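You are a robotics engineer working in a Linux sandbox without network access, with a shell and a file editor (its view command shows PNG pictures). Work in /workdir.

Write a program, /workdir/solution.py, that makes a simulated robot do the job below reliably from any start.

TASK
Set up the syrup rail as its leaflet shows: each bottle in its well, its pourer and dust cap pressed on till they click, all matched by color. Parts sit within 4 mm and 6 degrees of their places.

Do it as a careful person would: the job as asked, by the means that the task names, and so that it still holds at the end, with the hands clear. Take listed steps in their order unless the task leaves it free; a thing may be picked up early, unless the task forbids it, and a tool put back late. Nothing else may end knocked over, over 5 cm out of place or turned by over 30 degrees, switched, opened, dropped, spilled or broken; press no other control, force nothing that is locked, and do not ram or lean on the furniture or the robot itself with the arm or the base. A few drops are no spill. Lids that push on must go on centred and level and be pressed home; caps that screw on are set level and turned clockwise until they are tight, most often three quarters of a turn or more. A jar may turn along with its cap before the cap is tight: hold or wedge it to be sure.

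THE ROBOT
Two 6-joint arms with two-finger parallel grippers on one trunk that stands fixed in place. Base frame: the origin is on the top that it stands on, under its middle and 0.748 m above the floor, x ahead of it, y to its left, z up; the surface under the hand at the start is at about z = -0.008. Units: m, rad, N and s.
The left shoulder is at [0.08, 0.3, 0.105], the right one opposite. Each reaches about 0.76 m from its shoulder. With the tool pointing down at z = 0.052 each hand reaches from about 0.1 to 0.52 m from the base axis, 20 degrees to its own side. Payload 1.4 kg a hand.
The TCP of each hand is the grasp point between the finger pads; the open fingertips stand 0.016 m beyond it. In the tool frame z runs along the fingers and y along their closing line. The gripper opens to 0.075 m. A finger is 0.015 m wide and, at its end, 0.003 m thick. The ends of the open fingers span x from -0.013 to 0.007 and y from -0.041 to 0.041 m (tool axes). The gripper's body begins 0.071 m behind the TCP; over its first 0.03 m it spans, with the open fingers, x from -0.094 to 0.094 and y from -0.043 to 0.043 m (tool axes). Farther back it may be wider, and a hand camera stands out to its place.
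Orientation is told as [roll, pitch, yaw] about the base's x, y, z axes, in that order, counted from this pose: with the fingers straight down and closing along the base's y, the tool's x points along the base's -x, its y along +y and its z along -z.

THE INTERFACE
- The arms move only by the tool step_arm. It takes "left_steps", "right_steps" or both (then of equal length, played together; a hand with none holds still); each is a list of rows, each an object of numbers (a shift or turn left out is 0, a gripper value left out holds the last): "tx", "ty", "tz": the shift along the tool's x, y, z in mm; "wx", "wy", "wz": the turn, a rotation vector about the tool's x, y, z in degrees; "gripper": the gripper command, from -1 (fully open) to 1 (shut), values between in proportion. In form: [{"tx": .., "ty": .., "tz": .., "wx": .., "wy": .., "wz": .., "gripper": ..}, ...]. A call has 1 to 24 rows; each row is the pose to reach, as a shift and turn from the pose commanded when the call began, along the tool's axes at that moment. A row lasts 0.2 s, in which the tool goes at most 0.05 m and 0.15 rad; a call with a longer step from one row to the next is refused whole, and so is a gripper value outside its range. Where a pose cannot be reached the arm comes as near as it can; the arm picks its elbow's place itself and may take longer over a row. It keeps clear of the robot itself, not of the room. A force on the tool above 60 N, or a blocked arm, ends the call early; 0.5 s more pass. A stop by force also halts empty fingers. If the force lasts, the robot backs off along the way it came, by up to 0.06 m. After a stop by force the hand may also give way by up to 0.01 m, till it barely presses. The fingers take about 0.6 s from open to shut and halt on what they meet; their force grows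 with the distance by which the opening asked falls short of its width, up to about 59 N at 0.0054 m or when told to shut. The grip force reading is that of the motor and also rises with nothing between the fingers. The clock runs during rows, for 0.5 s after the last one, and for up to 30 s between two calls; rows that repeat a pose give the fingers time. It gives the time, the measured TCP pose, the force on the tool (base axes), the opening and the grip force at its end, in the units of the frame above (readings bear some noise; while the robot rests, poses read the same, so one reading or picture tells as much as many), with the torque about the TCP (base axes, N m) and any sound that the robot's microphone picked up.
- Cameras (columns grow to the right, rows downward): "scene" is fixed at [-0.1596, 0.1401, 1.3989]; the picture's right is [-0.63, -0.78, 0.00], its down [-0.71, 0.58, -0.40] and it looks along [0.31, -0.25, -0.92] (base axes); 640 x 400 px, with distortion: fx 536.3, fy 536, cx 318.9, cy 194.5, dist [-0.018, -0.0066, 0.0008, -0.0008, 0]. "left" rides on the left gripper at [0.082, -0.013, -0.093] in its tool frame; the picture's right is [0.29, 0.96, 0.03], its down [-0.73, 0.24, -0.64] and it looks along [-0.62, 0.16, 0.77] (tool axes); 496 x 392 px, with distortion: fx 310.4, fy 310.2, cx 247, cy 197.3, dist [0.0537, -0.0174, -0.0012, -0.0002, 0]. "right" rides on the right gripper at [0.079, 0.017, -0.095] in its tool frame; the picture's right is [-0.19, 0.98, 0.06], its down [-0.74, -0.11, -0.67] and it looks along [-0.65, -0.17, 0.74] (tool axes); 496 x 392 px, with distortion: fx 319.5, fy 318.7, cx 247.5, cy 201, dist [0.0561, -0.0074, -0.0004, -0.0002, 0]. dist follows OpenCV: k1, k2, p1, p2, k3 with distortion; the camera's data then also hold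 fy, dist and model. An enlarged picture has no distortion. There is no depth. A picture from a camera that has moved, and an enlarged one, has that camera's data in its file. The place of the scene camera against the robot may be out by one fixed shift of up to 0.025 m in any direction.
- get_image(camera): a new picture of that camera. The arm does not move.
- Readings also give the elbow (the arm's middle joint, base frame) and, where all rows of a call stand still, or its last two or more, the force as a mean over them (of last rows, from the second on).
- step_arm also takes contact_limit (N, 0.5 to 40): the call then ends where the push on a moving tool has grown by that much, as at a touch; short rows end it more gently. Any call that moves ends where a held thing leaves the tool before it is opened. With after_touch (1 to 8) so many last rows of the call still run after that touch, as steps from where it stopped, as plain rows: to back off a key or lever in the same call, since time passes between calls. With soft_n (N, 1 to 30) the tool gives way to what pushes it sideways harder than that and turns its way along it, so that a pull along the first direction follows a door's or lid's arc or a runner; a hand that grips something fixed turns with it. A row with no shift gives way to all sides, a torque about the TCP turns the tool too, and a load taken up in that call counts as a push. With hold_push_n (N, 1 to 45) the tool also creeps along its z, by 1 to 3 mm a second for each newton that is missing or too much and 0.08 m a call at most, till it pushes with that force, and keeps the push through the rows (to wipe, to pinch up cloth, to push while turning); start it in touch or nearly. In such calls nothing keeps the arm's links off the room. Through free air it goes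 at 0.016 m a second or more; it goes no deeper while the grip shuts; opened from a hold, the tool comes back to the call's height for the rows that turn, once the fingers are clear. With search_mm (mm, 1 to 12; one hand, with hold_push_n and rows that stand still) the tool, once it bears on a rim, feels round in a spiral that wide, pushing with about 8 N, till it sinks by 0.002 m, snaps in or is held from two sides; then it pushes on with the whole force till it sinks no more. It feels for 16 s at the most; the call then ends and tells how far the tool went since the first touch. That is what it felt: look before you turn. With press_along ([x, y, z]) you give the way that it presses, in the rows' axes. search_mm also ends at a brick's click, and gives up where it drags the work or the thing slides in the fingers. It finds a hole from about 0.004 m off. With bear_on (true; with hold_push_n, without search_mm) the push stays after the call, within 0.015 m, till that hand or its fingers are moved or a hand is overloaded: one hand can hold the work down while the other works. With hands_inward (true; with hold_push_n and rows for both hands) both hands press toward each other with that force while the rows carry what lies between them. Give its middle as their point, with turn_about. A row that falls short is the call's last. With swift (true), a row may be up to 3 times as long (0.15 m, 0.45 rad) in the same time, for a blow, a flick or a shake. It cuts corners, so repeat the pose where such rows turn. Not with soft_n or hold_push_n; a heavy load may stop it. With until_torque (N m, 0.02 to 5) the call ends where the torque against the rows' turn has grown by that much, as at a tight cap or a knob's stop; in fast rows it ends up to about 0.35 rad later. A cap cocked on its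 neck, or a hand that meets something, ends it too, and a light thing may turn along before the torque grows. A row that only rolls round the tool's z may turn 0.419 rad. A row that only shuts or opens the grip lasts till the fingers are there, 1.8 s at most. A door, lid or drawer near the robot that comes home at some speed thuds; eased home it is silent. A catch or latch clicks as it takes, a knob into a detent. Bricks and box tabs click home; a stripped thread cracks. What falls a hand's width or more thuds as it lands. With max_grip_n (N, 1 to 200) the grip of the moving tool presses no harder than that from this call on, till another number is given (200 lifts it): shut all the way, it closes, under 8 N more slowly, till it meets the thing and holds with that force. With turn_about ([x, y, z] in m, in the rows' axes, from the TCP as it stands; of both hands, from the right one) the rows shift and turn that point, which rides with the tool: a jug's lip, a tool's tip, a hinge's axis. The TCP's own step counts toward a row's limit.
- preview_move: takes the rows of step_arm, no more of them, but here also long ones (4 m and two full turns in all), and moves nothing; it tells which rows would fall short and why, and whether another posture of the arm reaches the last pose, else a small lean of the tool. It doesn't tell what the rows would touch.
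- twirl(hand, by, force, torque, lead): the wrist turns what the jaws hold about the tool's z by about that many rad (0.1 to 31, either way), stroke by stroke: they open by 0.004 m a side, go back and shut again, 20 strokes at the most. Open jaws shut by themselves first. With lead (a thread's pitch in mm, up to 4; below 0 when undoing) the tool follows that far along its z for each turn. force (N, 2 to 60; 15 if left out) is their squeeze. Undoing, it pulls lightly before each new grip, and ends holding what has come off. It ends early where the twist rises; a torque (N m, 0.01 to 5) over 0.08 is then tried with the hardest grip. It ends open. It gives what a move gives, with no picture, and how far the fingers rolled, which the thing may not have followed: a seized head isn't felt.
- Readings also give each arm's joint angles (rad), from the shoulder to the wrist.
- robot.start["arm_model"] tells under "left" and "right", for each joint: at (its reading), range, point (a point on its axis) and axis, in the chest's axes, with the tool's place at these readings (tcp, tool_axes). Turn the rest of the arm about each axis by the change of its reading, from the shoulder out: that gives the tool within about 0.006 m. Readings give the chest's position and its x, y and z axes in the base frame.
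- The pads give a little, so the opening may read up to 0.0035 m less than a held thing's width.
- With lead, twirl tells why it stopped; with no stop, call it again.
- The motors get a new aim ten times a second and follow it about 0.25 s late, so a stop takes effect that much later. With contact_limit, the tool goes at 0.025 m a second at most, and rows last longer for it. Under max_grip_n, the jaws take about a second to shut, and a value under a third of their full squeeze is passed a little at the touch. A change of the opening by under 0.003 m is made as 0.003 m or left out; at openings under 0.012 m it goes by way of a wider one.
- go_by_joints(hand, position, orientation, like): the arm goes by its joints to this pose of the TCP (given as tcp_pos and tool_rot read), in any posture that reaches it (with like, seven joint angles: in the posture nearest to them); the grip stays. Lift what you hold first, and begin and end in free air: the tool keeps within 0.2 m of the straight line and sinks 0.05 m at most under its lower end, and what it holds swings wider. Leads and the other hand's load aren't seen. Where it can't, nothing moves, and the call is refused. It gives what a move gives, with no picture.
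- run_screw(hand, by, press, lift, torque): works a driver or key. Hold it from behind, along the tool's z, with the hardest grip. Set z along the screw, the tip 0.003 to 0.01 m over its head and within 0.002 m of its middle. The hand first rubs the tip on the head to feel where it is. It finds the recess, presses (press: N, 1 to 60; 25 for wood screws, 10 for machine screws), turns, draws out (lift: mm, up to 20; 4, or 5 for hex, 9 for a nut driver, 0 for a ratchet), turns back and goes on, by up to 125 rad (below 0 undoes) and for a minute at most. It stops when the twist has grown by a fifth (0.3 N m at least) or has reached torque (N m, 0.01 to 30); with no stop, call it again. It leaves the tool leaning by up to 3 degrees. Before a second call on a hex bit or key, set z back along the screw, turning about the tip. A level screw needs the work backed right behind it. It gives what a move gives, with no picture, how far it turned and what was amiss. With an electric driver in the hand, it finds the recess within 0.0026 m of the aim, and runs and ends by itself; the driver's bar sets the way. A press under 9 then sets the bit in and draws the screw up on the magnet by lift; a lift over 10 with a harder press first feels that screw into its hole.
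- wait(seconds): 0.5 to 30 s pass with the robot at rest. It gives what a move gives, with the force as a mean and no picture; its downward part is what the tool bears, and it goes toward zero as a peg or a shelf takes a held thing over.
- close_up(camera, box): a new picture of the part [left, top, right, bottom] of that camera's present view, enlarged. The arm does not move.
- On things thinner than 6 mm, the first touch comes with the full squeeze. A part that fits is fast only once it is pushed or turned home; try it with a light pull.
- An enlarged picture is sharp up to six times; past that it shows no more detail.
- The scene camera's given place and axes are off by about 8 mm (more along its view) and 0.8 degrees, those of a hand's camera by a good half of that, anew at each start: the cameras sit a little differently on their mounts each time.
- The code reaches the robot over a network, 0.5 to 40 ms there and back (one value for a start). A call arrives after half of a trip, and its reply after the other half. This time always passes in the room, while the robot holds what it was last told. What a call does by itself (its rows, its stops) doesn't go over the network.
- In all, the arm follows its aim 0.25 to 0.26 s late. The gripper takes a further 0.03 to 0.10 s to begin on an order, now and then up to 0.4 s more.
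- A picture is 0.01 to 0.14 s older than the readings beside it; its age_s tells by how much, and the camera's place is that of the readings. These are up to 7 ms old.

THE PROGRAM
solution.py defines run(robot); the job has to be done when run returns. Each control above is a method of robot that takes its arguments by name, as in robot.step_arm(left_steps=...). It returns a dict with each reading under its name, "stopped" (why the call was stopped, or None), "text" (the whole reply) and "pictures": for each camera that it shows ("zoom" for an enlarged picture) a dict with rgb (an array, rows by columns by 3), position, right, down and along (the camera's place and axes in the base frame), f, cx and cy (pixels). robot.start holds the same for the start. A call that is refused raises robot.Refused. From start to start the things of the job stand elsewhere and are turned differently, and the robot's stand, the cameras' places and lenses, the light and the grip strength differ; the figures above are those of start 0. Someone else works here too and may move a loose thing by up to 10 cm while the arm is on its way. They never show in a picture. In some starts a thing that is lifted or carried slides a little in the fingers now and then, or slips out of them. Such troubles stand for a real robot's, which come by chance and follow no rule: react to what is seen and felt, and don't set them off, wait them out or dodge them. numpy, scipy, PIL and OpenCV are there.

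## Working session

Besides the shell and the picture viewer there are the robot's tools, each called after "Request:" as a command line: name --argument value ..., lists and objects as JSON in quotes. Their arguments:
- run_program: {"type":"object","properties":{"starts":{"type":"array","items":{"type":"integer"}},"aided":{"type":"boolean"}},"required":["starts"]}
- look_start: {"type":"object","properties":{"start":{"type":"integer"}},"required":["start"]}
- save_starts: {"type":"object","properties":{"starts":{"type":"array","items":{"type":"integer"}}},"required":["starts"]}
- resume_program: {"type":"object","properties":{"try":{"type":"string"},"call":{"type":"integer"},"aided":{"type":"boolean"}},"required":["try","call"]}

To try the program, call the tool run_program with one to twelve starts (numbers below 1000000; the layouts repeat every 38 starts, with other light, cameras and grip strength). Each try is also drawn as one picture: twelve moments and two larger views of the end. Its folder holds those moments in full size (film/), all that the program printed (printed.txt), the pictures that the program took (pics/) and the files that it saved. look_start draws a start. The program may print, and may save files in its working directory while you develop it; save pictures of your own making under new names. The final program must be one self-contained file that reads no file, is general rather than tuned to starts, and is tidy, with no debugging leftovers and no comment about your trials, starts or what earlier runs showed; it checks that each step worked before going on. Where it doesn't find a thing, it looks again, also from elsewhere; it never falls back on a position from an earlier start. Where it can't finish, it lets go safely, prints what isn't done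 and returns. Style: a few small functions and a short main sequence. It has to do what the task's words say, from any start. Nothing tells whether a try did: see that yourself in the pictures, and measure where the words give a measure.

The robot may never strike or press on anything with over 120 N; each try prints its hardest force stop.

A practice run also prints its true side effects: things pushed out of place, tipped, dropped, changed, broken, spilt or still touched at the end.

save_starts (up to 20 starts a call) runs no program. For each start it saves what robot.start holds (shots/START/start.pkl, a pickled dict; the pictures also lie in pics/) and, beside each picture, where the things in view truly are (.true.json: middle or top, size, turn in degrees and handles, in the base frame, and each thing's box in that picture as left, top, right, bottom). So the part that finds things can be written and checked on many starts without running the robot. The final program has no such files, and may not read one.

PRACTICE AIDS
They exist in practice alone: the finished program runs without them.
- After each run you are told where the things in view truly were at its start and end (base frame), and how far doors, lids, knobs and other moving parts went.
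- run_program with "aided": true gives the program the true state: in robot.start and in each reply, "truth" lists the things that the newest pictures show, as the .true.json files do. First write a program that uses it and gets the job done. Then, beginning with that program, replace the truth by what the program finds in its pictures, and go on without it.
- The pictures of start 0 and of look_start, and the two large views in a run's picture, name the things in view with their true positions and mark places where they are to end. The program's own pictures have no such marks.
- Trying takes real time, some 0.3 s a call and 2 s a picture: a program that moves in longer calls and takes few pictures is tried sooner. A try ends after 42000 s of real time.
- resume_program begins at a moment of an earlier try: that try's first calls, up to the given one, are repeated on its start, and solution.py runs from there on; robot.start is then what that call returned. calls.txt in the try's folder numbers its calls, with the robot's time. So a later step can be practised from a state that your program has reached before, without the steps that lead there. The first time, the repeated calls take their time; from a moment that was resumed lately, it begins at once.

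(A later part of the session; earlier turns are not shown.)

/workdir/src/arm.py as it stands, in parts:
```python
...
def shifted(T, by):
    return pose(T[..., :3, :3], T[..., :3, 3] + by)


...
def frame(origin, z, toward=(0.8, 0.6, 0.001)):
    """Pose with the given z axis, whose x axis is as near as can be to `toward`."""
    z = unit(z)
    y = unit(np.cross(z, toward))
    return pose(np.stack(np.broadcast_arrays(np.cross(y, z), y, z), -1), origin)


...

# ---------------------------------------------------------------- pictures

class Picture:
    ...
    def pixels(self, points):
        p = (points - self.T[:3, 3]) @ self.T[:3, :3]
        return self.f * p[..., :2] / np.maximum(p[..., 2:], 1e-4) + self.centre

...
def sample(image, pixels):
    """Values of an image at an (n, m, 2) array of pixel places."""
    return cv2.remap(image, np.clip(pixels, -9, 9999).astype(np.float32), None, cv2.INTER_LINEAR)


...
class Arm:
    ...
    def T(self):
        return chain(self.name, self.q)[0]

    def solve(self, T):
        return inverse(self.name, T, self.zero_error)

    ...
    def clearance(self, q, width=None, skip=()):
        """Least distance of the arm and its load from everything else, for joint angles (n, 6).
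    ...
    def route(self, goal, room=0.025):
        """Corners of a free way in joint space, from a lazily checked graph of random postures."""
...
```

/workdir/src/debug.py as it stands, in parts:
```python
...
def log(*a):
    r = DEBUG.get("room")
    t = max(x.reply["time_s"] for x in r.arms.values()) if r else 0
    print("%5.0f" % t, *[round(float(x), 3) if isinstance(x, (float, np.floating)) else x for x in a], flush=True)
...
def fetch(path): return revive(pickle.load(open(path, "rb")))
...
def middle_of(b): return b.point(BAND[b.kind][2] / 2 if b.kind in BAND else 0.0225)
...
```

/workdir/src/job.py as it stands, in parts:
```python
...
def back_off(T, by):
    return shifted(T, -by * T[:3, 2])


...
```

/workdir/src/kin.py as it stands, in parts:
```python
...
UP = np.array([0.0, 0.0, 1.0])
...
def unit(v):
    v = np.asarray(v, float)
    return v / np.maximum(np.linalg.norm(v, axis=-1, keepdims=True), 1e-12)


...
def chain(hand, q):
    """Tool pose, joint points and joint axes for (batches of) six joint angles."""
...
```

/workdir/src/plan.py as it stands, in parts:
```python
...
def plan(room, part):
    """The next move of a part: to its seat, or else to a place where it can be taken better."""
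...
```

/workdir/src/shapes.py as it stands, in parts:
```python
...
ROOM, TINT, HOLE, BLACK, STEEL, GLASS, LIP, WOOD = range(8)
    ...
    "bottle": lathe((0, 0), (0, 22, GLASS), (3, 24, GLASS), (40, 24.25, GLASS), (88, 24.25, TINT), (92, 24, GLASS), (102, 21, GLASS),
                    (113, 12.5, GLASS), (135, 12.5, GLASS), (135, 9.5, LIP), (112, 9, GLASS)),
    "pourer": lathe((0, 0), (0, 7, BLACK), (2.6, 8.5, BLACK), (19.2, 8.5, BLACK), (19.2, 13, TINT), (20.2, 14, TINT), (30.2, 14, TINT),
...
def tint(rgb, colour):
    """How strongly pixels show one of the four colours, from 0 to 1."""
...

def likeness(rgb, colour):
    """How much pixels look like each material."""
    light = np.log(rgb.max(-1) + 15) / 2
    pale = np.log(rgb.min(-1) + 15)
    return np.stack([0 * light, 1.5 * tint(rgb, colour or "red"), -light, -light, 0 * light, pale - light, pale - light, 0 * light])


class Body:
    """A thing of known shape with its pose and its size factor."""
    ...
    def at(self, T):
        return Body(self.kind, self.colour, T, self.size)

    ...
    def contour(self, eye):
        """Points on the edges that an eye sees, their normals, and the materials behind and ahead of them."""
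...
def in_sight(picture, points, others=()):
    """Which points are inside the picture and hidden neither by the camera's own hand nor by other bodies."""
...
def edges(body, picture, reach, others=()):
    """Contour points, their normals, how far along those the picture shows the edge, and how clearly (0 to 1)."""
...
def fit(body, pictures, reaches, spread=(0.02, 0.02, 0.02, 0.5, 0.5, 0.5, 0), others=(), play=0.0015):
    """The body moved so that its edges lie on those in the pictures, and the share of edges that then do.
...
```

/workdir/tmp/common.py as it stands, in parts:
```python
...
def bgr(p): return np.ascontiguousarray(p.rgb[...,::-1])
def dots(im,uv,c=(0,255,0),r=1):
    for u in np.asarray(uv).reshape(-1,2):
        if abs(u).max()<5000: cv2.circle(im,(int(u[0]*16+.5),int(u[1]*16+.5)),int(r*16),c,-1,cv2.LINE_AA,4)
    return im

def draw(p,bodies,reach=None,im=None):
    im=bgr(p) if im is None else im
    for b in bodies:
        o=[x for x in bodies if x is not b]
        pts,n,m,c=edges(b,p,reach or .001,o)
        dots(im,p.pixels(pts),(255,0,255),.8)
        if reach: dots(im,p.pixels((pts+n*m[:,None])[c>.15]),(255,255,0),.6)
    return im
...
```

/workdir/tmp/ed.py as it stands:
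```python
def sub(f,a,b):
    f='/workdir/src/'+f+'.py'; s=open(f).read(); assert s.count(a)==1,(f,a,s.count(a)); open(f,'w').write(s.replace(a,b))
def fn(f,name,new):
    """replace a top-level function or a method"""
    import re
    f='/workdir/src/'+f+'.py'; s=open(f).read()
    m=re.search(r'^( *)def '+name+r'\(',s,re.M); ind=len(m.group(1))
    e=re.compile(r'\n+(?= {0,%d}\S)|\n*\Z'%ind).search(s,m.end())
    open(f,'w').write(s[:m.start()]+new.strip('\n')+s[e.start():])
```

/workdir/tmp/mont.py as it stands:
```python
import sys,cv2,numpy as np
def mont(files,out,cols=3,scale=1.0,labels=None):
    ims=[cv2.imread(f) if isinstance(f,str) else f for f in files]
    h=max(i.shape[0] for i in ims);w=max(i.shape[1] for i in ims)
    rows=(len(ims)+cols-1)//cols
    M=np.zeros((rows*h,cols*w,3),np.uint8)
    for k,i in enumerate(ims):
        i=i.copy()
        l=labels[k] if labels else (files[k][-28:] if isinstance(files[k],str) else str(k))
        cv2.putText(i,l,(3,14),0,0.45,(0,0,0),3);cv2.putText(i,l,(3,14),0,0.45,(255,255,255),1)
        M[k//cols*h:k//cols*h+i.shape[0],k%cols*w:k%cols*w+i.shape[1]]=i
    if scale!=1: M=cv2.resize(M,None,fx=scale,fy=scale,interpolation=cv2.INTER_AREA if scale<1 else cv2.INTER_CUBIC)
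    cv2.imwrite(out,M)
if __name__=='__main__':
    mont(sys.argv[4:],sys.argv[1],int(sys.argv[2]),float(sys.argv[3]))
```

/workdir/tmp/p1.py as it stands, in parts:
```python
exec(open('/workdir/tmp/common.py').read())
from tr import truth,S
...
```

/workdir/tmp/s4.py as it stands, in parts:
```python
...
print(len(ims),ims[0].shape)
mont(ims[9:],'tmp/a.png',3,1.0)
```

```bash
cd /workdir; grep -v '^ *$' runs/019_start22/printed.txt | cut -c1-125 | sed -n '1,26p;58,400p' | grep -v -e hover -e 'at grip' | head -170
```

```text
   42 leaflet y -0.049
  138 calibrated 0.342 32 32 [array([ 32.987,  -2.99 ,  -7.641, -19.994,  25.911,  40.28 ]), array([-18.318,  -0.466,  -2.197
  215 rail 0.545 (array([ 0.347, -0.064, -0.001]), np.float64(1.0086729302946589))
  215 labels [(np.float64(0.6000000238418579), (0, 2, 1, 3)), (np.float64(1.0248219966888428), (3, 2, 1, 0))]
  215 found gb0.27 gp0.19 gc0.28 rb0.23 rp0.24 rc0.24 yb0.14 yp0.20 yc0.21 bb0.45 bc0.36 bp0.18
  241 [184] inspect green bottle 0.27 moved [ 0.1  0.3 -0.1] 0.5° err [ 5.9 -5.8 -0.6]
  241 [184] MOVE green bottle left cost 0.3 tilt 50 (0.076, 0.017) up -> seat
  258 width 46.8 48.416 54.1
  261 [198] held green bottle 0.47 moved [ 0.8  0.1 -0.3] 0.5° err [ 5.8 -5.6 -1.1]
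  271 [206] rail rail 0.62 moved [ 1.1  0.5 -1.6] 0.0° err [-4.  -6.8 -0.7]
  276 [211] held green bottle 0.54 moved [ 0.3  0.1 -0. ] 0.3° err [ 0.3 -5.7 -0.9]
  282 [216] held green bottle 0.52 moved [ 0.  -0.1 -0.3] 0.2° err [ 0.4 -5.8 -0.9]
  294   above [0 0] [ 0.978 -0.933  5.385] true(fwd,left,up) [-1.  -0.8 41.5] tilt 1
  297   down [  0.368   0.078 -15.029] true(fwd,left,up) [-0.8  0.2 20.5] tilt 1
  299   lowered [ 1.549 -0.717  2.117] true(fwd,left,up) [ 0.  -1.   2.5] tilt 1
  302   pressed 3 [1.3, -1.6, 2.4] [ 0.445 -0.188  0.305]
  304   after [ 1.754 -0.145  1.718] true(fwd,left,up) [ 0.  -1.   2.5] tilt 1
  323 [246] inspect red bottle 0.29 moved [0.  0.6 0.8] 0.2° err [ 3.5 -7.8 -0.8]
  323 [246] MOVE red bottle left cost 0.6 tilt 20 (0.084, 0.01) up -> seat
  339 width 45.6 48.416 54.0
  509 [383] rail rail 0.43 moved [ 2.7 -0.2 -1.3] 0.0° err [-3.  -7.3 -1.8]
  516 [389] held blue bottle 0.36 moved [ 0.4 -0.1  0.5] 0.8° err [-5.6 -6.8 -1.2]
  523 [394] held blue bottle 0.37 moved [ 0.7 -0.1  0.2] 0.5° err [-5.8 -6.8 -1.1]
  536   above [0 0] [0.374 0.277 5.314] true(fwd,left,up) [-1.8 -1.7 39.5] tilt 1
  538   down [ -0.932   0.088 -15.852] true(fwd,left,up) [-1.1 -0.4 18.5] tilt 1
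  540   lowered [ 0.022 -1.061  2.921] true(fwd,left,up) [ 0.4 -2.   2.5] tilt 1
  544   pressed 3 [1.7, -1.6, 2.2] [0.191 0.069 0.549]
  545   after [ 0.426 -0.761  2.807] true(fwd,left,up) [ 0.4 -2.   2.5] tilt 1
  559 [421] inspect green pourer 0.29 moved [0.6 2.  2. ] 2.0° err [-12.2  -9.4  -2.3]
  559 [421] MOVE green pourer right cost 13.1 tilt -85 (0.0285, 0.005) lying -> [ 0.077 -0.064  0.018]
  580 width 26.7 28.243 53.9
  583 [434] held green pourer 0.33 moved [0.3 0.2 0.2] 0.3° err [-13.5 -10.8  -4.7]
  599 set down -0.011 -2.245
  615 [453] inspect red pourer 0.44 moved [-2.1  0.7  1.7] 2.0° err [-10.7 -10.6  -3.5]
  615 [453] MOVE red pourer right cost 4.7 tilt -75 (0.0285, 0.005) lying -> [ 0.204 -0.108  0.008]
  631 width 26.7 28.243 54.2
  634 [466] held red pourer 0.36 moved [-0.1 -0.6 -0.7] 0.3° err [-10.1 -11.3  -3.6]
  652 set down -0.001 4.067
  667 [485] inspect yellow pourer 0.39 moved [-2.8  1.7  1.9] 2.5° err [-18.1 -11.3  -5.2]
  667 [485] MOVE yellow pourer right cost 7.5 tilt -100 (0.0285, 0.005) lying -> [ 0.167 -0.505  0.006]
  681 width 26.7 28.243 53.5
  684 [496] held yellow pourer 0.40 moved [-0.1 -0.5 -0.3] 0.7° err [-14.5 -11.4  -4.7]
  698 set down -0.001 5.407
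  712 [514] inspect blue pourer 0.00 moved [8.7 9.2 1.8] 98.6° err [-160.4  784.2   41.1]
  712 TROUBLE the blue pourer is not where it was
  795 rail 0.193 (array([ 0.345, -0.065, -0.001]), np.float64(1.0065573099337684))
  795 found gp0.29 gc0.30 rp0.33 rc0.18 yp0.31 yc0.22 bc0.43 bp0.20
  821 [589] inspect green pourer 0.37 moved [-1.1 -0.2  3. ] 0.5° err [-7.1 -1.4  1.6]
  821 [589] MOVE green pourer right cost 0.7 tilt 65 (0.0295, 0.009) lying -> seat
  833 width 26.7 28.243 54.1
  836 [600] held green pourer 0.45 moved [0.2 0.  0.5] 0.9° err [-7.9 -1.4  0.7]
  843 [606] stack green bottle 0.34 moved [-1.5 -0.   4.5] 0.0° err [-3.3 -6.2  1.1]
  849 [612] held green pourer 0.41 moved [ 0.5  0.3 -0.2] 0.4° err [ 0.1 -6.5  0.1]
  849 [613] aim green bottle 0.12 moved [-0.5 -1.8 -0.5] 0.0° err [-3.8 -8.   0.6]
  864 set down -0.006 -1.421
  868 TROUBLE the green bottle is not under the pourer
  950 rail 0.15 (array([ 0.35 , -0.063, -0.006]), np.float64(1.0187317510206702))
  950 found gp0.46 gc0.38 rp0.31 rc0.20 yp0.30 yc0.34 bp0.23 bc0.32
  976 [696] inspect red pourer 0.42 moved [-2.8 -2.6  3.8] 0.8° err [-9.7 -4.5 -0.2]
  976 [696] MOVE red pourer right cost 2.0 tilt 90 (0.0295, 0.009) lying -> seat
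  989 width 26.7 28.243 53.9
  992 [708] held red pourer 0.50 moved [-0.3  0.5  0.1] 0.2° err [-8.  -3.6 -0.9]
 1002 [717] stack red bottle 0.28 moved [1.4 1.9 0.9] 0.0° err [-2.9 -6.9  2. ]
 1008 [723] held red pourer 0.43 moved [ 0.3  0.7 -0.3] 2.1° err [-2.8 -6.5  0.7]
 1008 [724] aim red bottle 0.24 moved [-0.4  0.5 -0.6] 0.1° err [-3.3 -6.4  1.4]
 1010 [726] held red pourer 0.45 moved [-0.2  0.   0.1] 0.4° err [-3.3 -7.1  1.2]
 1010 [727] aim red bottle 0.36 moved [-0.1  0.1  0.6] 0.1° err [-3.4 -6.5  2. ]
 1020   above [0 0] [-0.366  0.169  4.749] true(fwd,left,up) [-0.6  1.3 25.3] tilt 2
 1022   down [ -0.705   0.505 -16.357] true(fwd,left,up) [-0.9  0.3  4.3] tilt 2
 1024   lowered [0.541 1.633 1.241] true(fwd,left,up) [0.  0.  1.3] tilt 3
 1027   pressed 5 [-2.0, -0.7, 4.9] [-0.378  0.357 -0.159]
 1029   after [0.574 1.099 0.93 ] true(fwd,left,up) [0.  0.  1.3] tilt 3
 1032   pressed 8 [-1.4, -1.4, 8.0] [-0.394  1.529  0.369]
 1034   after [-0.103  1.938  1.074] true(fwd,left,up) [0.  0.  1.3] tilt 2
 1037   pressed 11 [-1.9, -0.5, 9.5] [-0.93   0.569 -1.166]
 1039   after [0.046 0.591 0.349] true(fwd,left,up) [-0.9  0.3  2.3] tilt 2
 1042   pressed 14 [-0.6, -0.7, 15.1] [-1.155  3.282  1.543]
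 1044   after [-1.196  1.643  0.338] true(fwd,left,up) [-0.9  0.3  2.3] tilt 3
 1047   pressed 17 [0.1, 0.7, 14.5] [-0.841  2.023 -3.244]
 1049   after [-0.918  1.089  0.495] true(fwd,left,up) [-0.9  0.3  2.3] tilt 3
 1049    SOUND heard: snap
 1052   pressed 20 [0.2, -0.7, 19.0] [-2.775  4.587 -4.591]
 1054   after [-1.201  1.071 -1.208] true(fwd,left,up) [0.  0.  1.3] tilt 0
 1058   pressed 23 [-0.5, -0.3, 21.8] [-2.863  6.533 -2.982]
 1059   after [ 0.425  0.267 -1.141] true(fwd,left,up) [0.  0.  1.3] tilt 0
 1077 [771] inspect yellow pourer 0.43 moved [-0.7  1.   1.8] 1.4° err [-17.7  -5.7  -0.8]
 1077 [771] MOVE yellow pourer right cost 0.7 tilt 65 (0.0295, 0.009) lying -> seat
 1090 width 26.7 28.243 53.6
 1093 [783] held yellow pourer 0.49 moved [0.3 0.3 0.5] 0.7° err [-17.9  -4.5  -1.7]
 1103 [790] stack yellow bottle 0.27 moved [-3.  -0.8 -1.3] 0.0° err [-7.9 -5.8  0.8]
 1110 [796] held yellow pourer 0.45 moved [ 0.6  0.6 -0.3] 0.5° err [-4.1 -6.1 -1.7]
 1110 [797] aim yellow bottle 0.22 moved [ 2.1 -0.7 -1.7] 0.3° err [-5.8 -6.5 -1. ]
 1114 [801] held yellow pourer 0.47 moved [-0.5  0.  -0.7] 0.2° err [-4.9 -5.8 -1.5]
 1114 [802] aim yellow bottle 0.13 moved [-0.7  1.1  0.7] 0.3° err [-6.2 -5.6 -0.3]
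 1130 set down -0.006 -1.169
 1134 TROUBLE the yellow bottle is not under the pourer
 1220 rail 0.172 (array([ 0.346, -0.064, -0.006]), np.float64(1.0143856131468194))
 1220 found gp0.26 gc0.30 rc0.18 yp0.39 yc0.29 bc0.43 bp0.20
 1244 [886] inspect blue pourer 0.32 moved [-2.2 -0.6  1.9] 5.0° err [-13.7 -10.4  -4.3]
 1244 [886] MOVE blue pourer right cost 0.5 tilt 45 (0.0295, 0.009) up -> seat
 1261 width 26.7 28.243 53.8
 1264 [900] held blue pourer 0.47 moved [ 0.4  0.5 -0.4] 2.1° err [-12.8  -9.1  -4.6]
 1273 [908] stack blue bottle 0.30 moved [1.3 0.8 0.5] 0.0° err [-8.  -6.1 -0.4]
 1279 [914] held blue pourer 0.46 moved [ 0.4  0.2 -0.4] 0.2° err [-4.5 -7.9 -1.9]
 1279 [915] aim blue bottle 0.20 moved [ 1.7 -1.5 -0.4] 0.3° err [-6.3 -7.6 -0.8]
 1283 [918] held blue pourer 0.47 moved [-0.2  0.1 -0.1] 0.1° err [-4.7 -7.8 -2.4]
 1283 [919] aim blue bottle 0.18 moved [ 0.1  0.2 -0.8] 0.2° err [-6.1 -7.7 -1.6]
 1295   above [0 0] [-0.02  -0.271  3.419] true(fwd,left,up) [-1.   0.2 23.3] tilt 0
 1297   down [ -1.198   0.933 -14.422] true(fwd,left,up) [0.  0.  4.3] tilt 0
 1299   lowered [0.119 1.879 2.363] true(fwd,left,up) [0.  0.  2.3] tilt 1
 1302   pressed 5 [-1.1, -1.5, 2.8] [ 0.103 -0.421 -0.209]
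 1304   after [0.196 1.269 1.692] true(fwd,left,up) [0.  0.  2.3] tilt 1
 1307   pressed 8 [0.2, -0.2, 7.0] [0.361 0.816 0.795]
 1309   after [0.341 0.921 1.503] true(fwd,left,up) [0.  0.  2.3] tilt 1
 1312   pressed 11 [0.0, -1.0, 10.9] [-0.989  1.839  1.05 ]
 1314   after [0.044 1.381 1.776] true(fwd,left,up) [0.  0.  2.3] tilt 1
 1318   pressed 14 [-0.2, -1.1, 14.7] [-0.559  0.457  1.341]
 1319   after [0.365 0.587 1.722] true(fwd,left,up) [0.  0.  2.3] tilt 1
 1319    SOUND heard: snap
 1322   pressed 17 [1.8, 0.2, 14.8] [-0.396  2.982  0.14 ]
 1324   after [-0.525  1.689  0.239] true(fwd,left,up) [0.  0.  1.3] tilt 0
 1328   pressed 20 [0.9, -1.2, 18.8] [-0.227  1.501 -0.706]
 1329   after [-0.202  1.798  0.37 ] true(fwd,left,up) [0.  0.  1.3] tilt 0
 1333   pressed 23 [0.3, -0.6, 19.7] [-0.566  1.66  -0.899]
 1334   after [-0.511  2.205  0.211] true(fwd,left,up) [0.  0.  1.3] tilt 0
 1346 [964] inspect green pourer 0.40 moved [-3.3 -0.6  1.7] 0.3° err [-8.7 -1.5 -0.1]
 1346 [964] MOVE green pourer right cost 0.7 tilt 65 (0.0295, 0.009) lying -> seat
 1358 width 26.4 28.243 54.0
 1361 [975] held green pourer 0.44 moved [-0.2 -0.   0.4] 0.2° err [-7.3 -1.8  0.9]
 1368 [981] stack green bottle 0.29 moved [-4.1  1.   2.6] 0.0° err [-2.4 -6.6  0.9]
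 1375 [987] held green pourer 0.38 moved [0.7 0.1 0. ] 0.5° err [-0.4 -7.1  0.2]
 1375 [988] aim green bottle 0.16 moved [ 1.  -0.6 -0.2] 0.0° err [-1.4 -7.2  0.8]
 1381 [993] held green pourer 0.40 moved [-0.3  0.3 -0.2] 0.2° err [ 0.  -6.5 -1.1]
 1381 [994] aim green bottle 0.16 moved [ 1.   0.4 -1.3] 0.2° err [-0.4 -6.8 -0.5]
 1393   above [0 0] [-0.717 -0.509  2.936] true(fwd,left,up) [-0.9  0.3 21.3] tilt 1
 1396   down [ -0.676  -0.485 -16.241] true(fwd,left,up) [-0.9  0.3  2.3] tilt 1
 1397   lowered [0.221 1.621 3.444] true(fwd,left,up) [0.  0.  1.3] tilt 2
 1400   pressed 5 [-0.2, -1.1, 6.2] [-1.072  0.863 -0.615]
 1402   after [0.913 0.823 2.971] true(fwd,left,up) [0.3 0.9 1.3] tilt 2
 1406   pressed 8 [0.2, 0.3, 8.4] [-2.381  2.35   0.041]
 1407   after [-0.525  1.502  2.672] true(fwd,left,up) [0.  0.  2.3] tilt 2
 1411   pressed 11 [0.1, -0.8, 10.7] [-1.102  1.544  0.147]
 1412   after [-0.24   0.939  2.452] true(fwd,left,up) [0.  0.  2.3] tilt 2
 1412    SOUND heard: snap
 1416   pressed 14 [0.8, -0.1, 13.3] [-2.73   3.334 -0.344]
 1417   after [ 1.332 -0.341  1.128] true(fwd,left,up) [0.  0.  1.3] tilt 0
 1421   pressed 17 [-0.1, -0.9, 16.4] [-5.652  7.022  1.14 ]
 1422   after [-0.278  1.2    0.783] true(fwd,left,up) [0.  0.  1.3] tilt 0
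 1426   pressed 20 [0.0, -0.8, 17.2] [-3.389  4.558 -1.366]
 1428   after [ 1.442 -0.189  1.059] true(fwd,left,up) [0.  0.  1.3] tilt 0
 1431   pressed 23 [-1.4, -0.7, 21.7] [-5.551  6.567 -1.74 ]
 1433   after [-1.235  1.896  1.205] true(fwd,left,up) [0.  0.  1.3] tilt 0
 1449 [1040] inspect yellow pourer 0.42 moved [-1.5  0.1  0.7] 0.9° err [-17.7  -4.8  -1. ]
 1449 [1040] MOVE yellow pourer right cost 0.7 tilt 65 (0.0295, 0.009) lying -> seat
 1461 width 26.4 28.243 54.0
 1464 [1051] held yellow pourer 0.53 moved [-0.4 -0.1  0.3] 0.4° err [-19.1  -4.5  -1.3]
 1476 [1059] stack yellow bottle 0.32 moved [-1.9  1.8  1.2] 0.0° err [-6.7 -5.7  0.7]
 1482 [1065] held yellow pourer 0.47 moved [ 0.8  0.4 -0.2] 0.8° err [-2.9 -7.4 -0.2]
 1482 [1066] aim yellow bottle 0.10 moved [-1.1 -2.8  2. ] 0.2° err [-7.8 -8.5  2.6]
 1498 set down -0.006 -1.124
 1502 TROUBLE the yellow bottle is not under the pourer
Not finished: the yellow pourer could not be seated
 1508 END done 7 calls 1078 cpu 174.941
```

View /workdir/runs/019_start22/film.png

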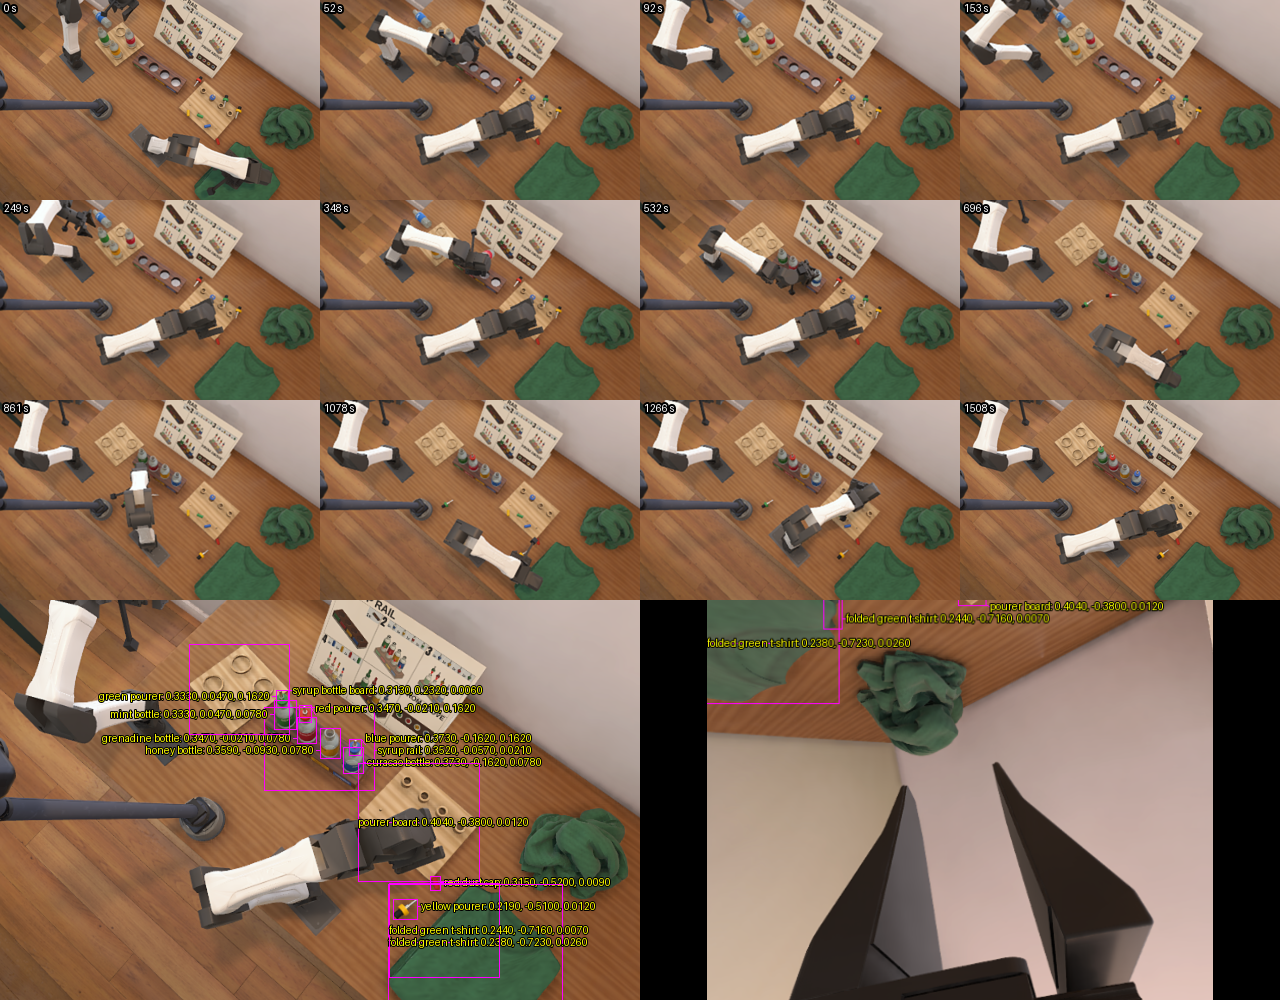

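```bash
cd /workdir && cat > tmp/v.py <<'E'
exec(open('/workdir/tmp/common.py').read())
# v.py run n n n ...   : overlays of saved fits
run=sys.argv[1]; ims=[];lab=[]
for n in sys.argv[2:]:
    if '_' in n: run=n; continue
    f=glob.glob(f'runs/{run}/s{int(n):04d}_*.pkl')[0]; d=fetch(f)
    for p in d['pictures']:
        im=bgr(p); pts=edges(d['before'],p,.001)[0]
        if os.environ.get('B'): dots(im,p.pixels(pts),(0,255,0),.8)
        ims.append(draw(p,[d['found']],None,im)); lab.append(f"{f[-14:-4]} {d['found'].name} {d['score']:.2f}")
mont(ims,'tmp/a.png',min(len(ims),int(os.environ.get('C',3))),float(os.environ.get('Z',1)),lab)
E
python3 tmp/v.py 019_start22 613 727 802 1066 514
```

```text
(no output)
```

View /workdir/tmp/a.png

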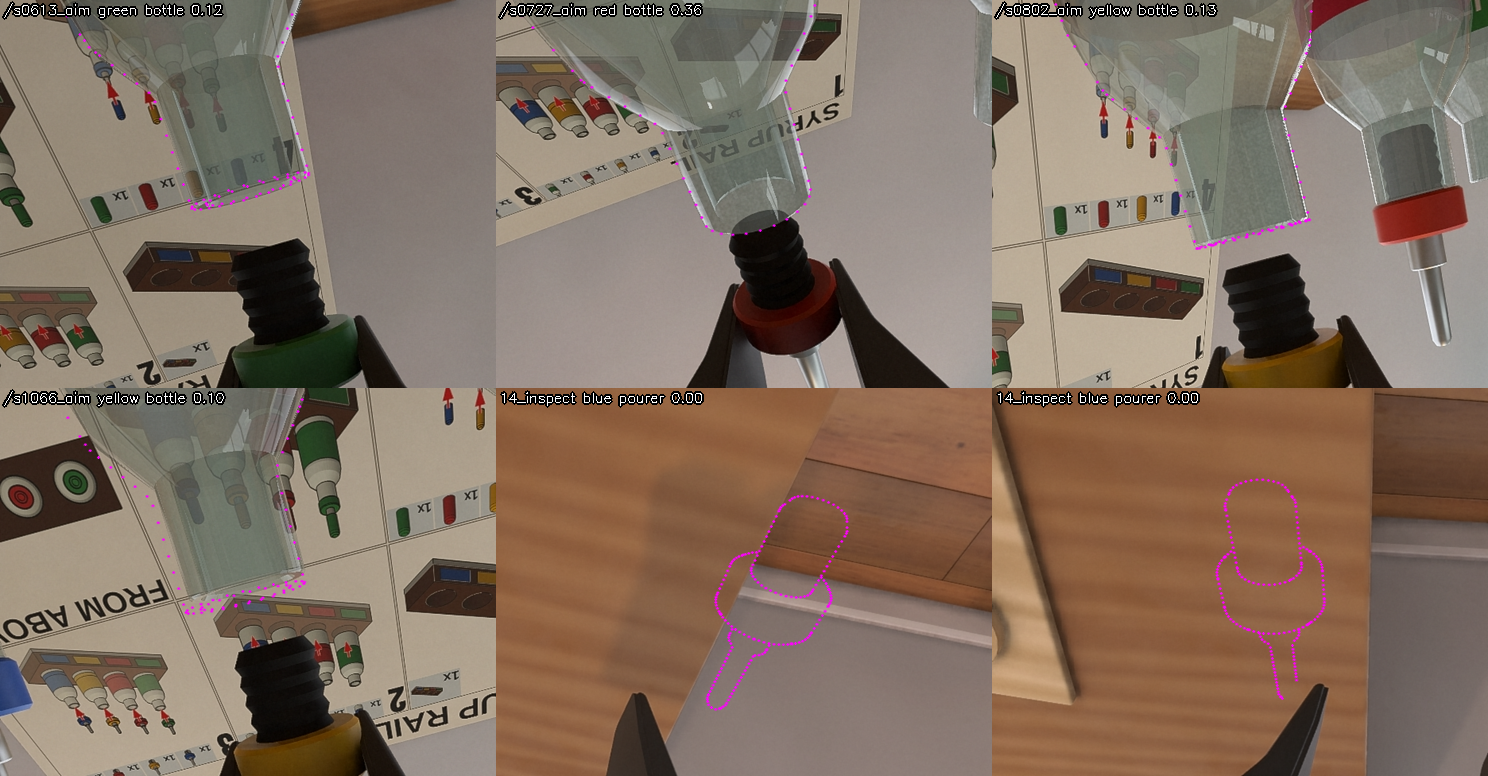

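```bash
cd /workdir && python3 - <<'E'
import sys; sys.path.insert(0,'tmp')
from ed import *
fn('shapes','likeness','''
def likeness(rgb, colour):
    """How much pixels look like each material."""
    light = np.log(rgb.max(-1) + 15) / 2
    pale = np.log(rgb.min(-1) + 15) - light
    cool = 0.6 * np.tanh(6 * np.log((rgb[..., 1] + 15) / (rgb[..., 0] + 15)) + 0.5)
    return np.stack([0 * light, 1.5 * tint(rgb, colour or "red"), -light, -light, 0 * light, cool, pale, 0 * light])
''')
fn('shapes','edges','''
def profiles(body, picture, reach, others=()):
    """Contour points, their normals, steps along those, and at each step how sharp an edge is and how like the right one."""
    points, normals, sides = body.contour(picture.T[:3, 3])
    seen = in_sight(picture, points, others)
    pixel = np.linalg.norm(points - picture.T[:3, 3], axis=1).mean() / picture.f
    points, normals, sides = points[seen], normals[seen], sides[:, seen]
    step = max(reach / 10, 0.7 * pixel)
    steps = np.arange(-13, 14) * step
    along = unit(np.cross(normals, points - picture.T[:3, 3]))
    lines = points[:, None] + steps[:, None] * normals[:, None]
    rgb = np.mean([sample(picture.rgb, picture.pixels(lines + shift * step * along[:, None])) if seen.any() else lines
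                   for shift in (-1.5, 0, 1.5)], 0)
    rise = lambda v: (v[:, 4:] + v[:, 3:-1] - v[:, 1:-3] - v[:, :-4]) / 2
    like, each = likeness(rgb, body.colour), np.arange(len(points))
    sharp = np.linalg.norm(rise(rgb), axis=-1)
    plain = np.isin(sides, (ROOM, STEEL, WOOD)).all(0)[:, None]
    clear = np.where(plain, sharp / 300, np.sqrt(rise(like[sides[1], each] - like[sides[0], each]).clip(0) * sharp / 200))
    return points, normals, steps[2:-2], sharp, clear


def edges(body, picture, reach, others=()):
    """Contour points, their normals, how far along those the picture shows the edge, and how clearly (0 to 1)."""
    points, normals, steps, sharp, clear = profiles(body, picture, reach, others)
    each = np.arange(len(points))
    best = 1 + (clear * np.exp(-0.5 * (steps / reach) ** 2))[:, 1:-1].argmax(1)
    best = (best + np.argmax([sharp[each, best + k] for k in (-1, 0, 1)], 0) - 1).clip(1, 21)
    before, top, after = (sharp[each, best + k] for k in (-1, 0, 1))
    between = ((after - before) / np.maximum(4 * top - 2 * before - 2 * after, 1e-6)).clip(-1, 1)
    return points, normals, steps[best] + between * (steps[1] - steps[0]), np.tanh(clear[each, best] / 0.15) ** 2


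def slide(body, picture, reach):
    """The body shifted to where its outline as a whole meets the most edges."""
    _, normals, steps, _, clear = profiles(body, picture, reach)
    shifts = np.array(list(itertools.product(np.linspace(-reach, reach, 21), repeat=3)))
    index = np.rint(np.interp(shifts @ normals.T, steps, np.arange(len(steps)))).astype(int)
    met = (np.tanh(clear / 0.1) ** 2)[np.arange(len(clear)), index].sum(1) / (len(clear) + 10)
    return body.at(shifted(body.T, shifts[np.argmax(met - 0.06 * (shifts ** 2).sum(1) / reach ** 2)]))
''')
sub('shapes','(135, 9.5, LIP)','(135, 9.5, GLASS)')
E
cat > tmp/a1.py <<'E'
exec(open('/workdir/tmp/common.py').read())
ims=[];lab=[];E=[]
kind=sys.argv[2] if len(sys.argv)>2 else 'bottle'
for f in sorted(glob.glob(f'runs/{sys.argv[1]}*/s*_aim.pkl')):
    d=fetch(f)
    if d['before'].kind!=kind: continue
    n=int(f[-12:-8]); h=fetch(f[:-12]+'%04d_held.pkl'%(n-1)); p=d['pictures'][0]
    eh=middle_of(h['found'])-h['truth'][h['found'].name]['centre']
    F=frame(UP,UP,d['before'].T[:3,3]-p.T[:3,3])[:3,:3]
    err=lambda b:(middle_of(b)-d['truth'][b.name]['centre']-eh)@F*1000
    s=slide(d['before'],p,.006); b,sc=fit(s,[p],(.0012,.001,.0008),(.002,.002,.002,0,0,0,0))
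    print(f[5:-8],err(d['before']).round(1),err(d['found']).round(1),err(s).round(1),err(b).round(1),'%.2f'%sc)
    ims.append(draw(p,[b]));lab.append(f[5:-8])
mont(ims[:12],'tmp/a.png',4,.75,lab)
E
python3 tmp/a1.py 019
```

```text
019_start22/s0613 [-3.3  1.   1. ] [-4.1 -0.6  0.5] [-1.8 -0.5  0.4] [-1.6 -0.3  0.6] 0.29
019_start22/s0724 [-0.2 -0.4  1.3] [-0.5  0.2  0.7] [-0.2 -0.4  0.7] [-0.5  0.1  0.6] 0.29
019_start22/s0727 [0.1 0.5 0.2] [-0.   0.6  0.8] [-1.1  0.7  0.2] [-0.4  0.7  0.6] 0.35
019_start22/s0797 [-2.2  3.   2.5] [-1.4  1.   0.8] [-1.1  0.8  0.1] [-1.   0.8  0.8] 0.29
019_start22/s0802 [-1.1 -0.   0.5] [-0.7  1.2  1.2] [-1.   0.8  1.1] [-0.5  1.   1.1] 0.23
019_start22/s0915 [-3.4  1.9  1.4] [-1.7  0.4  1.1] [ 1.3 -0.1  0.2] [0.1 0.1 0.2] 0.21
019_start22/s0919 [-1.6 -0.1  1.6] [-1.4  0.1  0.8] [-2.1  0.6  0.4] [-2.  -0.   1.1] 0.21
019_start22/s0988 [-1.8  1.   0.8] [-1.   0.2  0.6] [-0.7  0.7  0.2] [-0.4  0.2  0.5] 0.33
019_start22/s0994 [-1.5 -0.4  1.9] [-0.5 -0.2  0.6] [-1.5 -0.4  0.7] [-1.2 -0.4  0.9] 0.31
019_start22/s1066 [-3.7  1.9  0.9] [-5.  -0.9  2.9] [-0.8 -0.6 -0.3] [-1.  -0.1  0.9] 0.19
```

View /workdir/tmp/a.png

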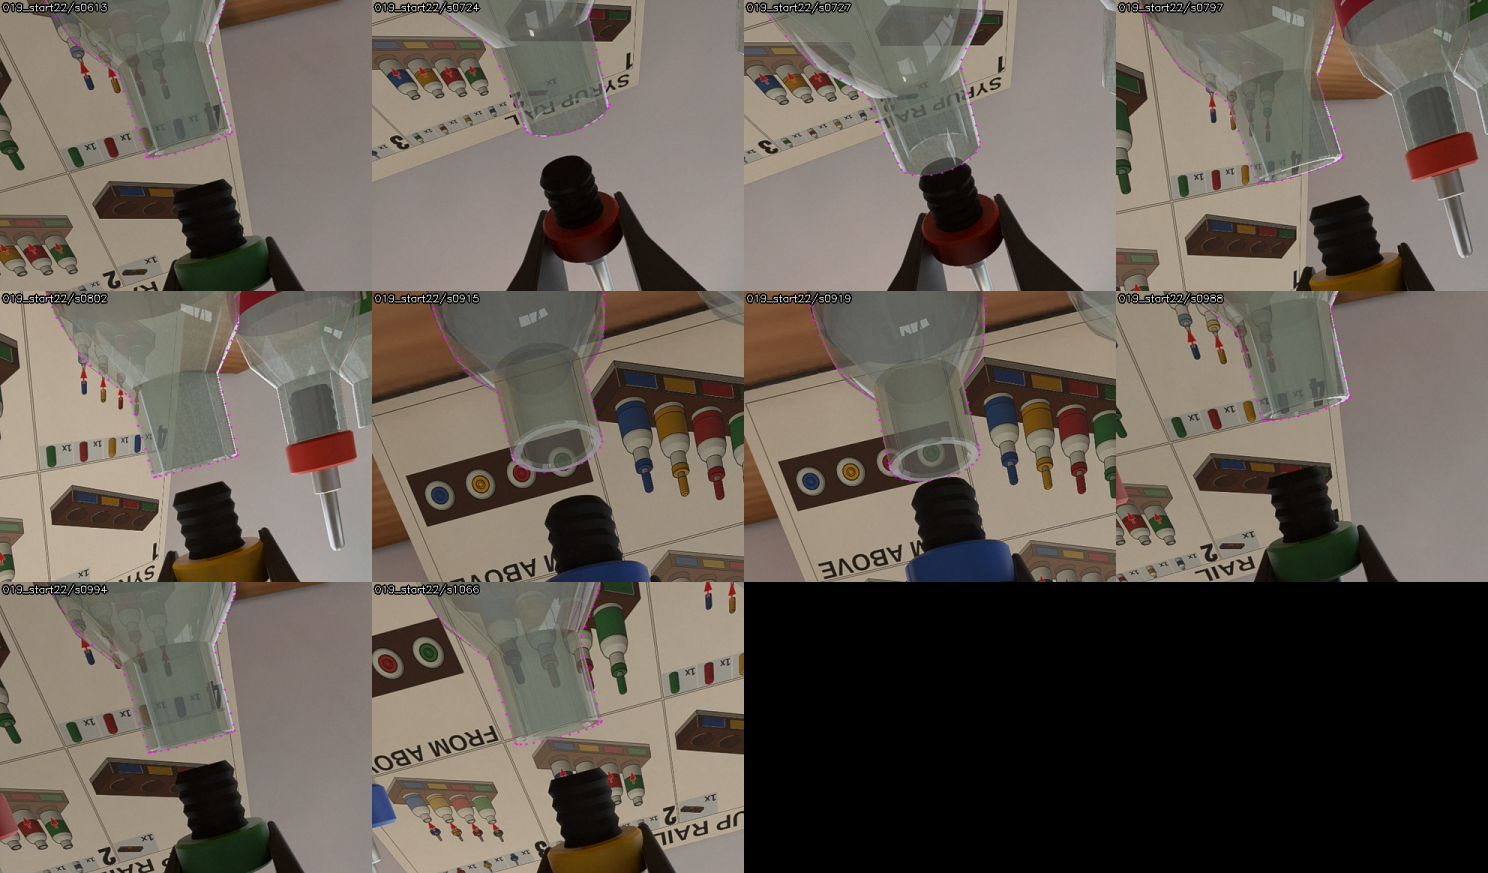

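```bash
cd /workdir && tail -7 runs/019_start2/calls.txt | cut -c1-250; cat > tmp/r.py <<'E'
exec(open('/workdir/tmp/common.py').read())
def room_at(run,n):
    f=[x for x in sorted(glob.glob(f'/workdir/runs/{run}/room*.pkl')) if int(x[-8:-4])<=n][-1]; return fetch(f)
E
cat > tmp/t.py <<'E'
exec(open('/workdir/tmp/r.py').read())
r=room_at('019_start2',443); p=r.things['blue bottle']; m=plan(r,p); a=m.arm
q=a.solve(back_off(m.start,.06))[0]; print(a.q,q,a.solve(m.start),m.start, a.clearance(np.linspace(a.q,q,10),.06)*1000)
print(chain('left',q)[1])
E
python3 tmp/t.py; grep -h -i -e short -e reach -r runs/*/printed.txt | cut -c1-220 | sort | uniq -c | sort -rn | head -5
```

```text
441 584.0 s wait
442 584.0 s close_up
443 584.0 s close_up
444 586.2 s step_arm
445 589.8 s step_arm
446 591.9 s step_arm
447 592.9 s step_arm
[-0.68 -0.28  1.94  1.43  1.63  1.52] [-0.24 -0.64  2.11  1.47  1.74  0.66] (array([-0.32, -0.65,  2.35,  1.23,  1.72,  0.58]), np.float64(0.34870650302729916)) [[-0.59 -0.8   0.14  0.18]
 [-0.77  0.6   0.21  0.34]
 [-0.25  0.01 -0.97  0.1 ]
 [ 0.    0.    0.    1.  ]] [36.79 24.55 12.82  2.68 -2.98 -2.9   1.13  8.07 13.7  19.11]
[[ 0.06  0.3   0.1 ]
 [ 0.08  0.3   0.1 ]
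 [-0.07  0.27  0.32]
 [ 0.16  0.32  0.4 ]
 [ 0.17  0.33  0.33]
 [ 0.17  0.33  0.33]]
```

```bash
cd /workdir && cat > solution.py <<'E'
def run(robot):
    print(robot.start["text"]); print({k: v for k, v in robot.start.items() if k not in ("text", "pictures", "truth", "arm_model") and not k.startswith(("left_","right_"))})
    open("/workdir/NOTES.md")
    raise SystemExit
E
```

```text
(no output)
```

Request:
resume_program --try "019_start2" --call 446

```text
start 2: the program ran to its end; ended at 592 s after 0 calls; force stops 0; side effects: none; picture: runs/020_start2/film.png
truly, at the start (base frame, m): syrup rail middle [0.301, 0.08, 0.022], turned -68.0 degrees; mint bottle middle [0.37, 0.301, 0.067], turned -156.0 degrees; grenadine bottle middle [0.177, 0.413, 0.075], turned 61.0 degrees; honey bottle middle [0.323, 0.399, 0.075], turned 127.0 degrees; curacao bottle middle [0.195, 0.338, 0.075], turned 78.0 degrees; green pourer middle [0.343, -0.294, 0.021], turned 2.0 degrees; green dust cap middle [0.279, -0.209, 0.014], turned -21.0 degrees; red pourer middle [0.384, -0.2, 0.041], turned -131.0 degrees; red dust cap middle [0.261, -0.395, 0.01], turned -29.0 degrees; yellow pourer middle [0.483, -0.293, 0.013], turned -147.0 degrees; yellow dust cap middle [0.296, -0.153, 0.014], turned -163.0 degrees; blue pourer middle [0.365, -0.165, 0.042], turned 52.0 degrees; blue dust cap middle [0.245, -0.267, 0.014], turned -79.0 degrees; pourer board middle [0.324, -0.257, 0.013], turned -84.0 degrees; syrup bottle board middle [0.259, 0.369, 0.007], turned -110.0 degrees; syrup rail leaflet middle [0.565, 0.109, 0.13], turned -85.0 degrees
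truly, at the end (base frame, m): syrup rail middle [0.301, 0.08, 0.022], turned -68.0 degrees; mint bottle middle [0.261, 0.176, 0.079], turned -140.0 degrees; grenadine bottle middle [0.289, 0.114, 0.079], turned -106.0 degrees; honey bottle middle [0.315, 0.048, 0.079], turned 83.0 degrees; curacao bottle middle [0.195, 0.338, 0.075], turned 78.0 degrees; green pourer middle [0.343, -0.294, 0.021], turned 2.0 degrees; green dust cap middle [0.279, -0.209, 0.014], turned -21.0 degrees; red dust cap middle [0.261, -0.395, 0.01], turned -29.0 degrees; yellow pourer middle [0.483, -0.293, 0.013], turned -147.0 degrees; yellow dust cap middle [0.296, -0.153, 0.014], turned -163.0 degrees; blue dust cap middle [0.245, -0.267, 0.014], turned -79.0 degrees; syrup bottle board middle [0.259, 0.369, 0.007], turned -110.0 degrees; folded green t-shirt middle [0.177, -0.624, 0.027]; pourer board middle [0.324, -0.257, 0.013], turned -84.0 degrees; syrup rail leaflet middle [0.565, 0.109, 0.13], turned -85.0 degrees; green t-shirt middle [0.543, -0.593, 0.04], its own corners (two of the hem, then the upper outer ends) [[0.404, -0.561, 0.001], [0.542, -0.575, 0.0], [0.465, -0.677, 0.002], [0.467, -0.521, 0.0]], the middle of its top edge [0.683, -0.589, 0.008], 13% lying open
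time_s: 591.9
left_tcp_pos: [0.2541, 0.2714, 0.148]
left_tool_rot: [-0.279, 0.089, 0.848]
left_force: [0.2, 0.8, 0.4]
left_ft_torque: [0.07, -0.02, 0.01]
left_width: 0.0608
left_finger_force: 0.0
left_joint angles: [-0.225, -0.288, 0.0, 2.025, 1.311, 1.293, 0.649]
left_elbow: [0.0059, 0.2881, 0.3581]
right_tcp_pos: [0.251, -0.4261, 0.2463]
right_tool_rot: [-0.044, -0.77, -0.566]
right_force: [0.9, 0.0, 2.4]
right_ft_torque: [-0.01, 0.09, 0.0]
right_width: 0.075
right_finger_force: 0.2
right_joint angles: [-0.543, -0.586, 0.0, 1.881, 1.079, 1.63, 0.016]
right_elbow: [-0.0481, -0.2349, 0.325]
left joints allow a turn about the tool's z of: [2.967, -1.396]
chest position: [-0.0, -0.0002, 0.105]
chest axes: [[1.0, 0.0, 0.0], [0.0, 1.0, 0.0], [0.0, 0.0, 1.0]]
{'stopped': None, 'time_s': 591.9, "left joints allow a turn about the tool's z of": [2.967, -1.396], 'chest position': [-0.0, -0.0002, 0.105], 'chest axes': [[1.0, 0.0, 0.0], [0.0, 1.0, 0.0], [0.0, 0.0, 1.0]]}
```

Request:
resume_program --try "019_start2" --call 447

```text
start 2: the program ran to its end; ended at 593 s after 0 calls; force stops 0; side effects: none; picture: runs/021_start2/film.png
truly, at the start (base frame, m): syrup rail middle [0.301, 0.08, 0.022], turned -68.0 degrees; mint bottle middle [0.37, 0.301, 0.067], turned -156.0 degrees; grenadine bottle middle [0.177, 0.413, 0.075], turned 61.0 degrees; honey bottle middle [0.323, 0.399, 0.075], turned 127.0 degrees; curacao bottle middle [0.195, 0.338, 0.075], turned 78.0 degrees; green pourer middle [0.343, -0.294, 0.021], turned 2.0 degrees; green dust cap middle [0.279, -0.209, 0.014], turned -21.0 degrees; red pourer middle [0.384, -0.2, 0.041], turned -131.0 degrees; red dust cap middle [0.261, -0.395, 0.01], turned -29.0 degrees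; yellow pourer middle [0.483, -0.293, 0.013], turned -147.0 degrees; yellow dust cap middle [0.296, -0.153, 0.014], turned -163.0 degrees; blue pourer middle [0.365, -0.165, 0.042], turned 52.0 degrees; blue dust cap middle [0.245, -0.267, 0.014], turned -79.0 degrees; pourer board middle [0.324, -0.257, 0.013], turned -84.0 degrees; syrup bottle board middle [0.259, 0.369, 0.007], turned -110.0 degrees; syrup rail leaflet middle [0.565, 0.109, 0.13], turned -85.0 degrees
truly, at the end (base frame, m): syrup rail middle [0.301, 0.08, 0.022], turned -68.0 degrees; mint bottle middle [0.261, 0.176, 0.079], turned -140.0 degrees; grenadine bottle middle [0.289, 0.114, 0.079], turned -106.0 degrees; honey bottle middle [0.315, 0.048, 0.079], turned 83.0 degrees; curacao bottle middle [0.195, 0.338, 0.075], turned 78.0 degrees; green pourer middle [0.343, -0.294, 0.021], turned 2.0 degrees; green dust cap middle [0.279, -0.209, 0.014], turned -21.0 degrees; red dust cap middle [0.261, -0.395, 0.01], turned -29.0 degrees; yellow pourer middle [0.483, -0.293, 0.013], turned -147.0 degrees; yellow dust cap middle [0.296, -0.153, 0.014], turned -163.0 degrees; blue dust cap middle [0.245, -0.267, 0.014], turned -79.0 degrees; syrup bottle board middle [0.259, 0.369, 0.007], turned -110.0 degrees; folded green t-shirt middle [0.177, -0.624, 0.027]; pourer board middle [0.324, -0.257, 0.013], turned -84.0 degrees; syrup rail leaflet middle [0.565, 0.109, 0.13], turned -85.0 degrees; green t-shirt middle [0.543, -0.593, 0.04], its own corners (two of the hem, then the upper outer ends) [[0.404, -0.561, 0.001], [0.542, -0.575, 0.0], [0.465, -0.677, 0.002], [0.467, -0.521, 0.0]], the middle of its top edge [0.683, -0.589, 0.008], 13% lying open
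time_s: 592.9
left_tcp_pos: [0.2475, 0.2678, 0.1392]
left_tool_rot: [-0.265, 0.117, 0.84]
left_force: [1.1, 1.5, 0.8]
left_ft_torque: [0.05, 0.04, -0.03]
left_width: 0.0608
left_finger_force: 0.0
left_joint angles: [-0.218, -0.29, 0.0, 2.065, 1.302, 1.288, 0.648]
left_elbow: [0.0059, 0.2881, 0.3581]
right_tcp_pos: [0.251, -0.4261, 0.2463]
right_tool_rot: [-0.044, -0.77, -0.566]
right_force: [0.9, 0.0, 2.4]
right_ft_torque: [-0.01, 0.1, 0.0]
right_width: 0.075
right_finger_force: 0.2
right_joint angles: [-0.543, -0.586, 0.0, 1.881, 1.079, 1.63, 0.016]
right_elbow: [-0.0481, -0.2349, 0.325]
left joints allow a turn about the tool's z of: [2.967, -1.396]
chest position: [-0.0, -0.0002, 0.105]
chest axes: [[1.0, 0.0, 0.0], [0.0, 1.0, 0.0], [0.0, 0.0, 1.0]]
{'stopped': None, 'time_s': 592.9, "left joints allow a turn about the tool's z of": [2.967, -1.396], 'chest position': [-0.0, -0.0002, 0.105], 'chest axes': [[1.0, 0.0, 0.0], [0.0, 1.0, 0.0], [0.0, 0.0, 1.0]]}
```

```bash
cd /workdir && cat > tmp/t.py <<'E'
exec(open('/workdir/tmp/r.py').read())
r=room_at('019_start2',443); p=r.things['blue bottle']; m=plan(r,p); a=m.arm
q=a.solve(back_off(m.start,.06))[0]; a.width=.06; print(a.drag*1000, a.command-a.reading, a.zero_error)
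for i in range(6):
    try: print(a.route(q))
    except Trouble as e: print(e)
E
python3 tmp/t.py
```

```text
[[ -6.94 -29.53 -27.08 -16.   -12.41  -8.29]
 [  7.78  10.68   7.1    7.09  11.68   8.3 ]] [ 0.    0.01 -0.02  0.02  0.01  0.01] [-0.03 -0.    0.    0.04  0.04  0.02]
the left arm has no free way
the left arm has no free way
the left arm has no free way
the left arm has no free way
the left arm has no free way
the left arm has no free way
```

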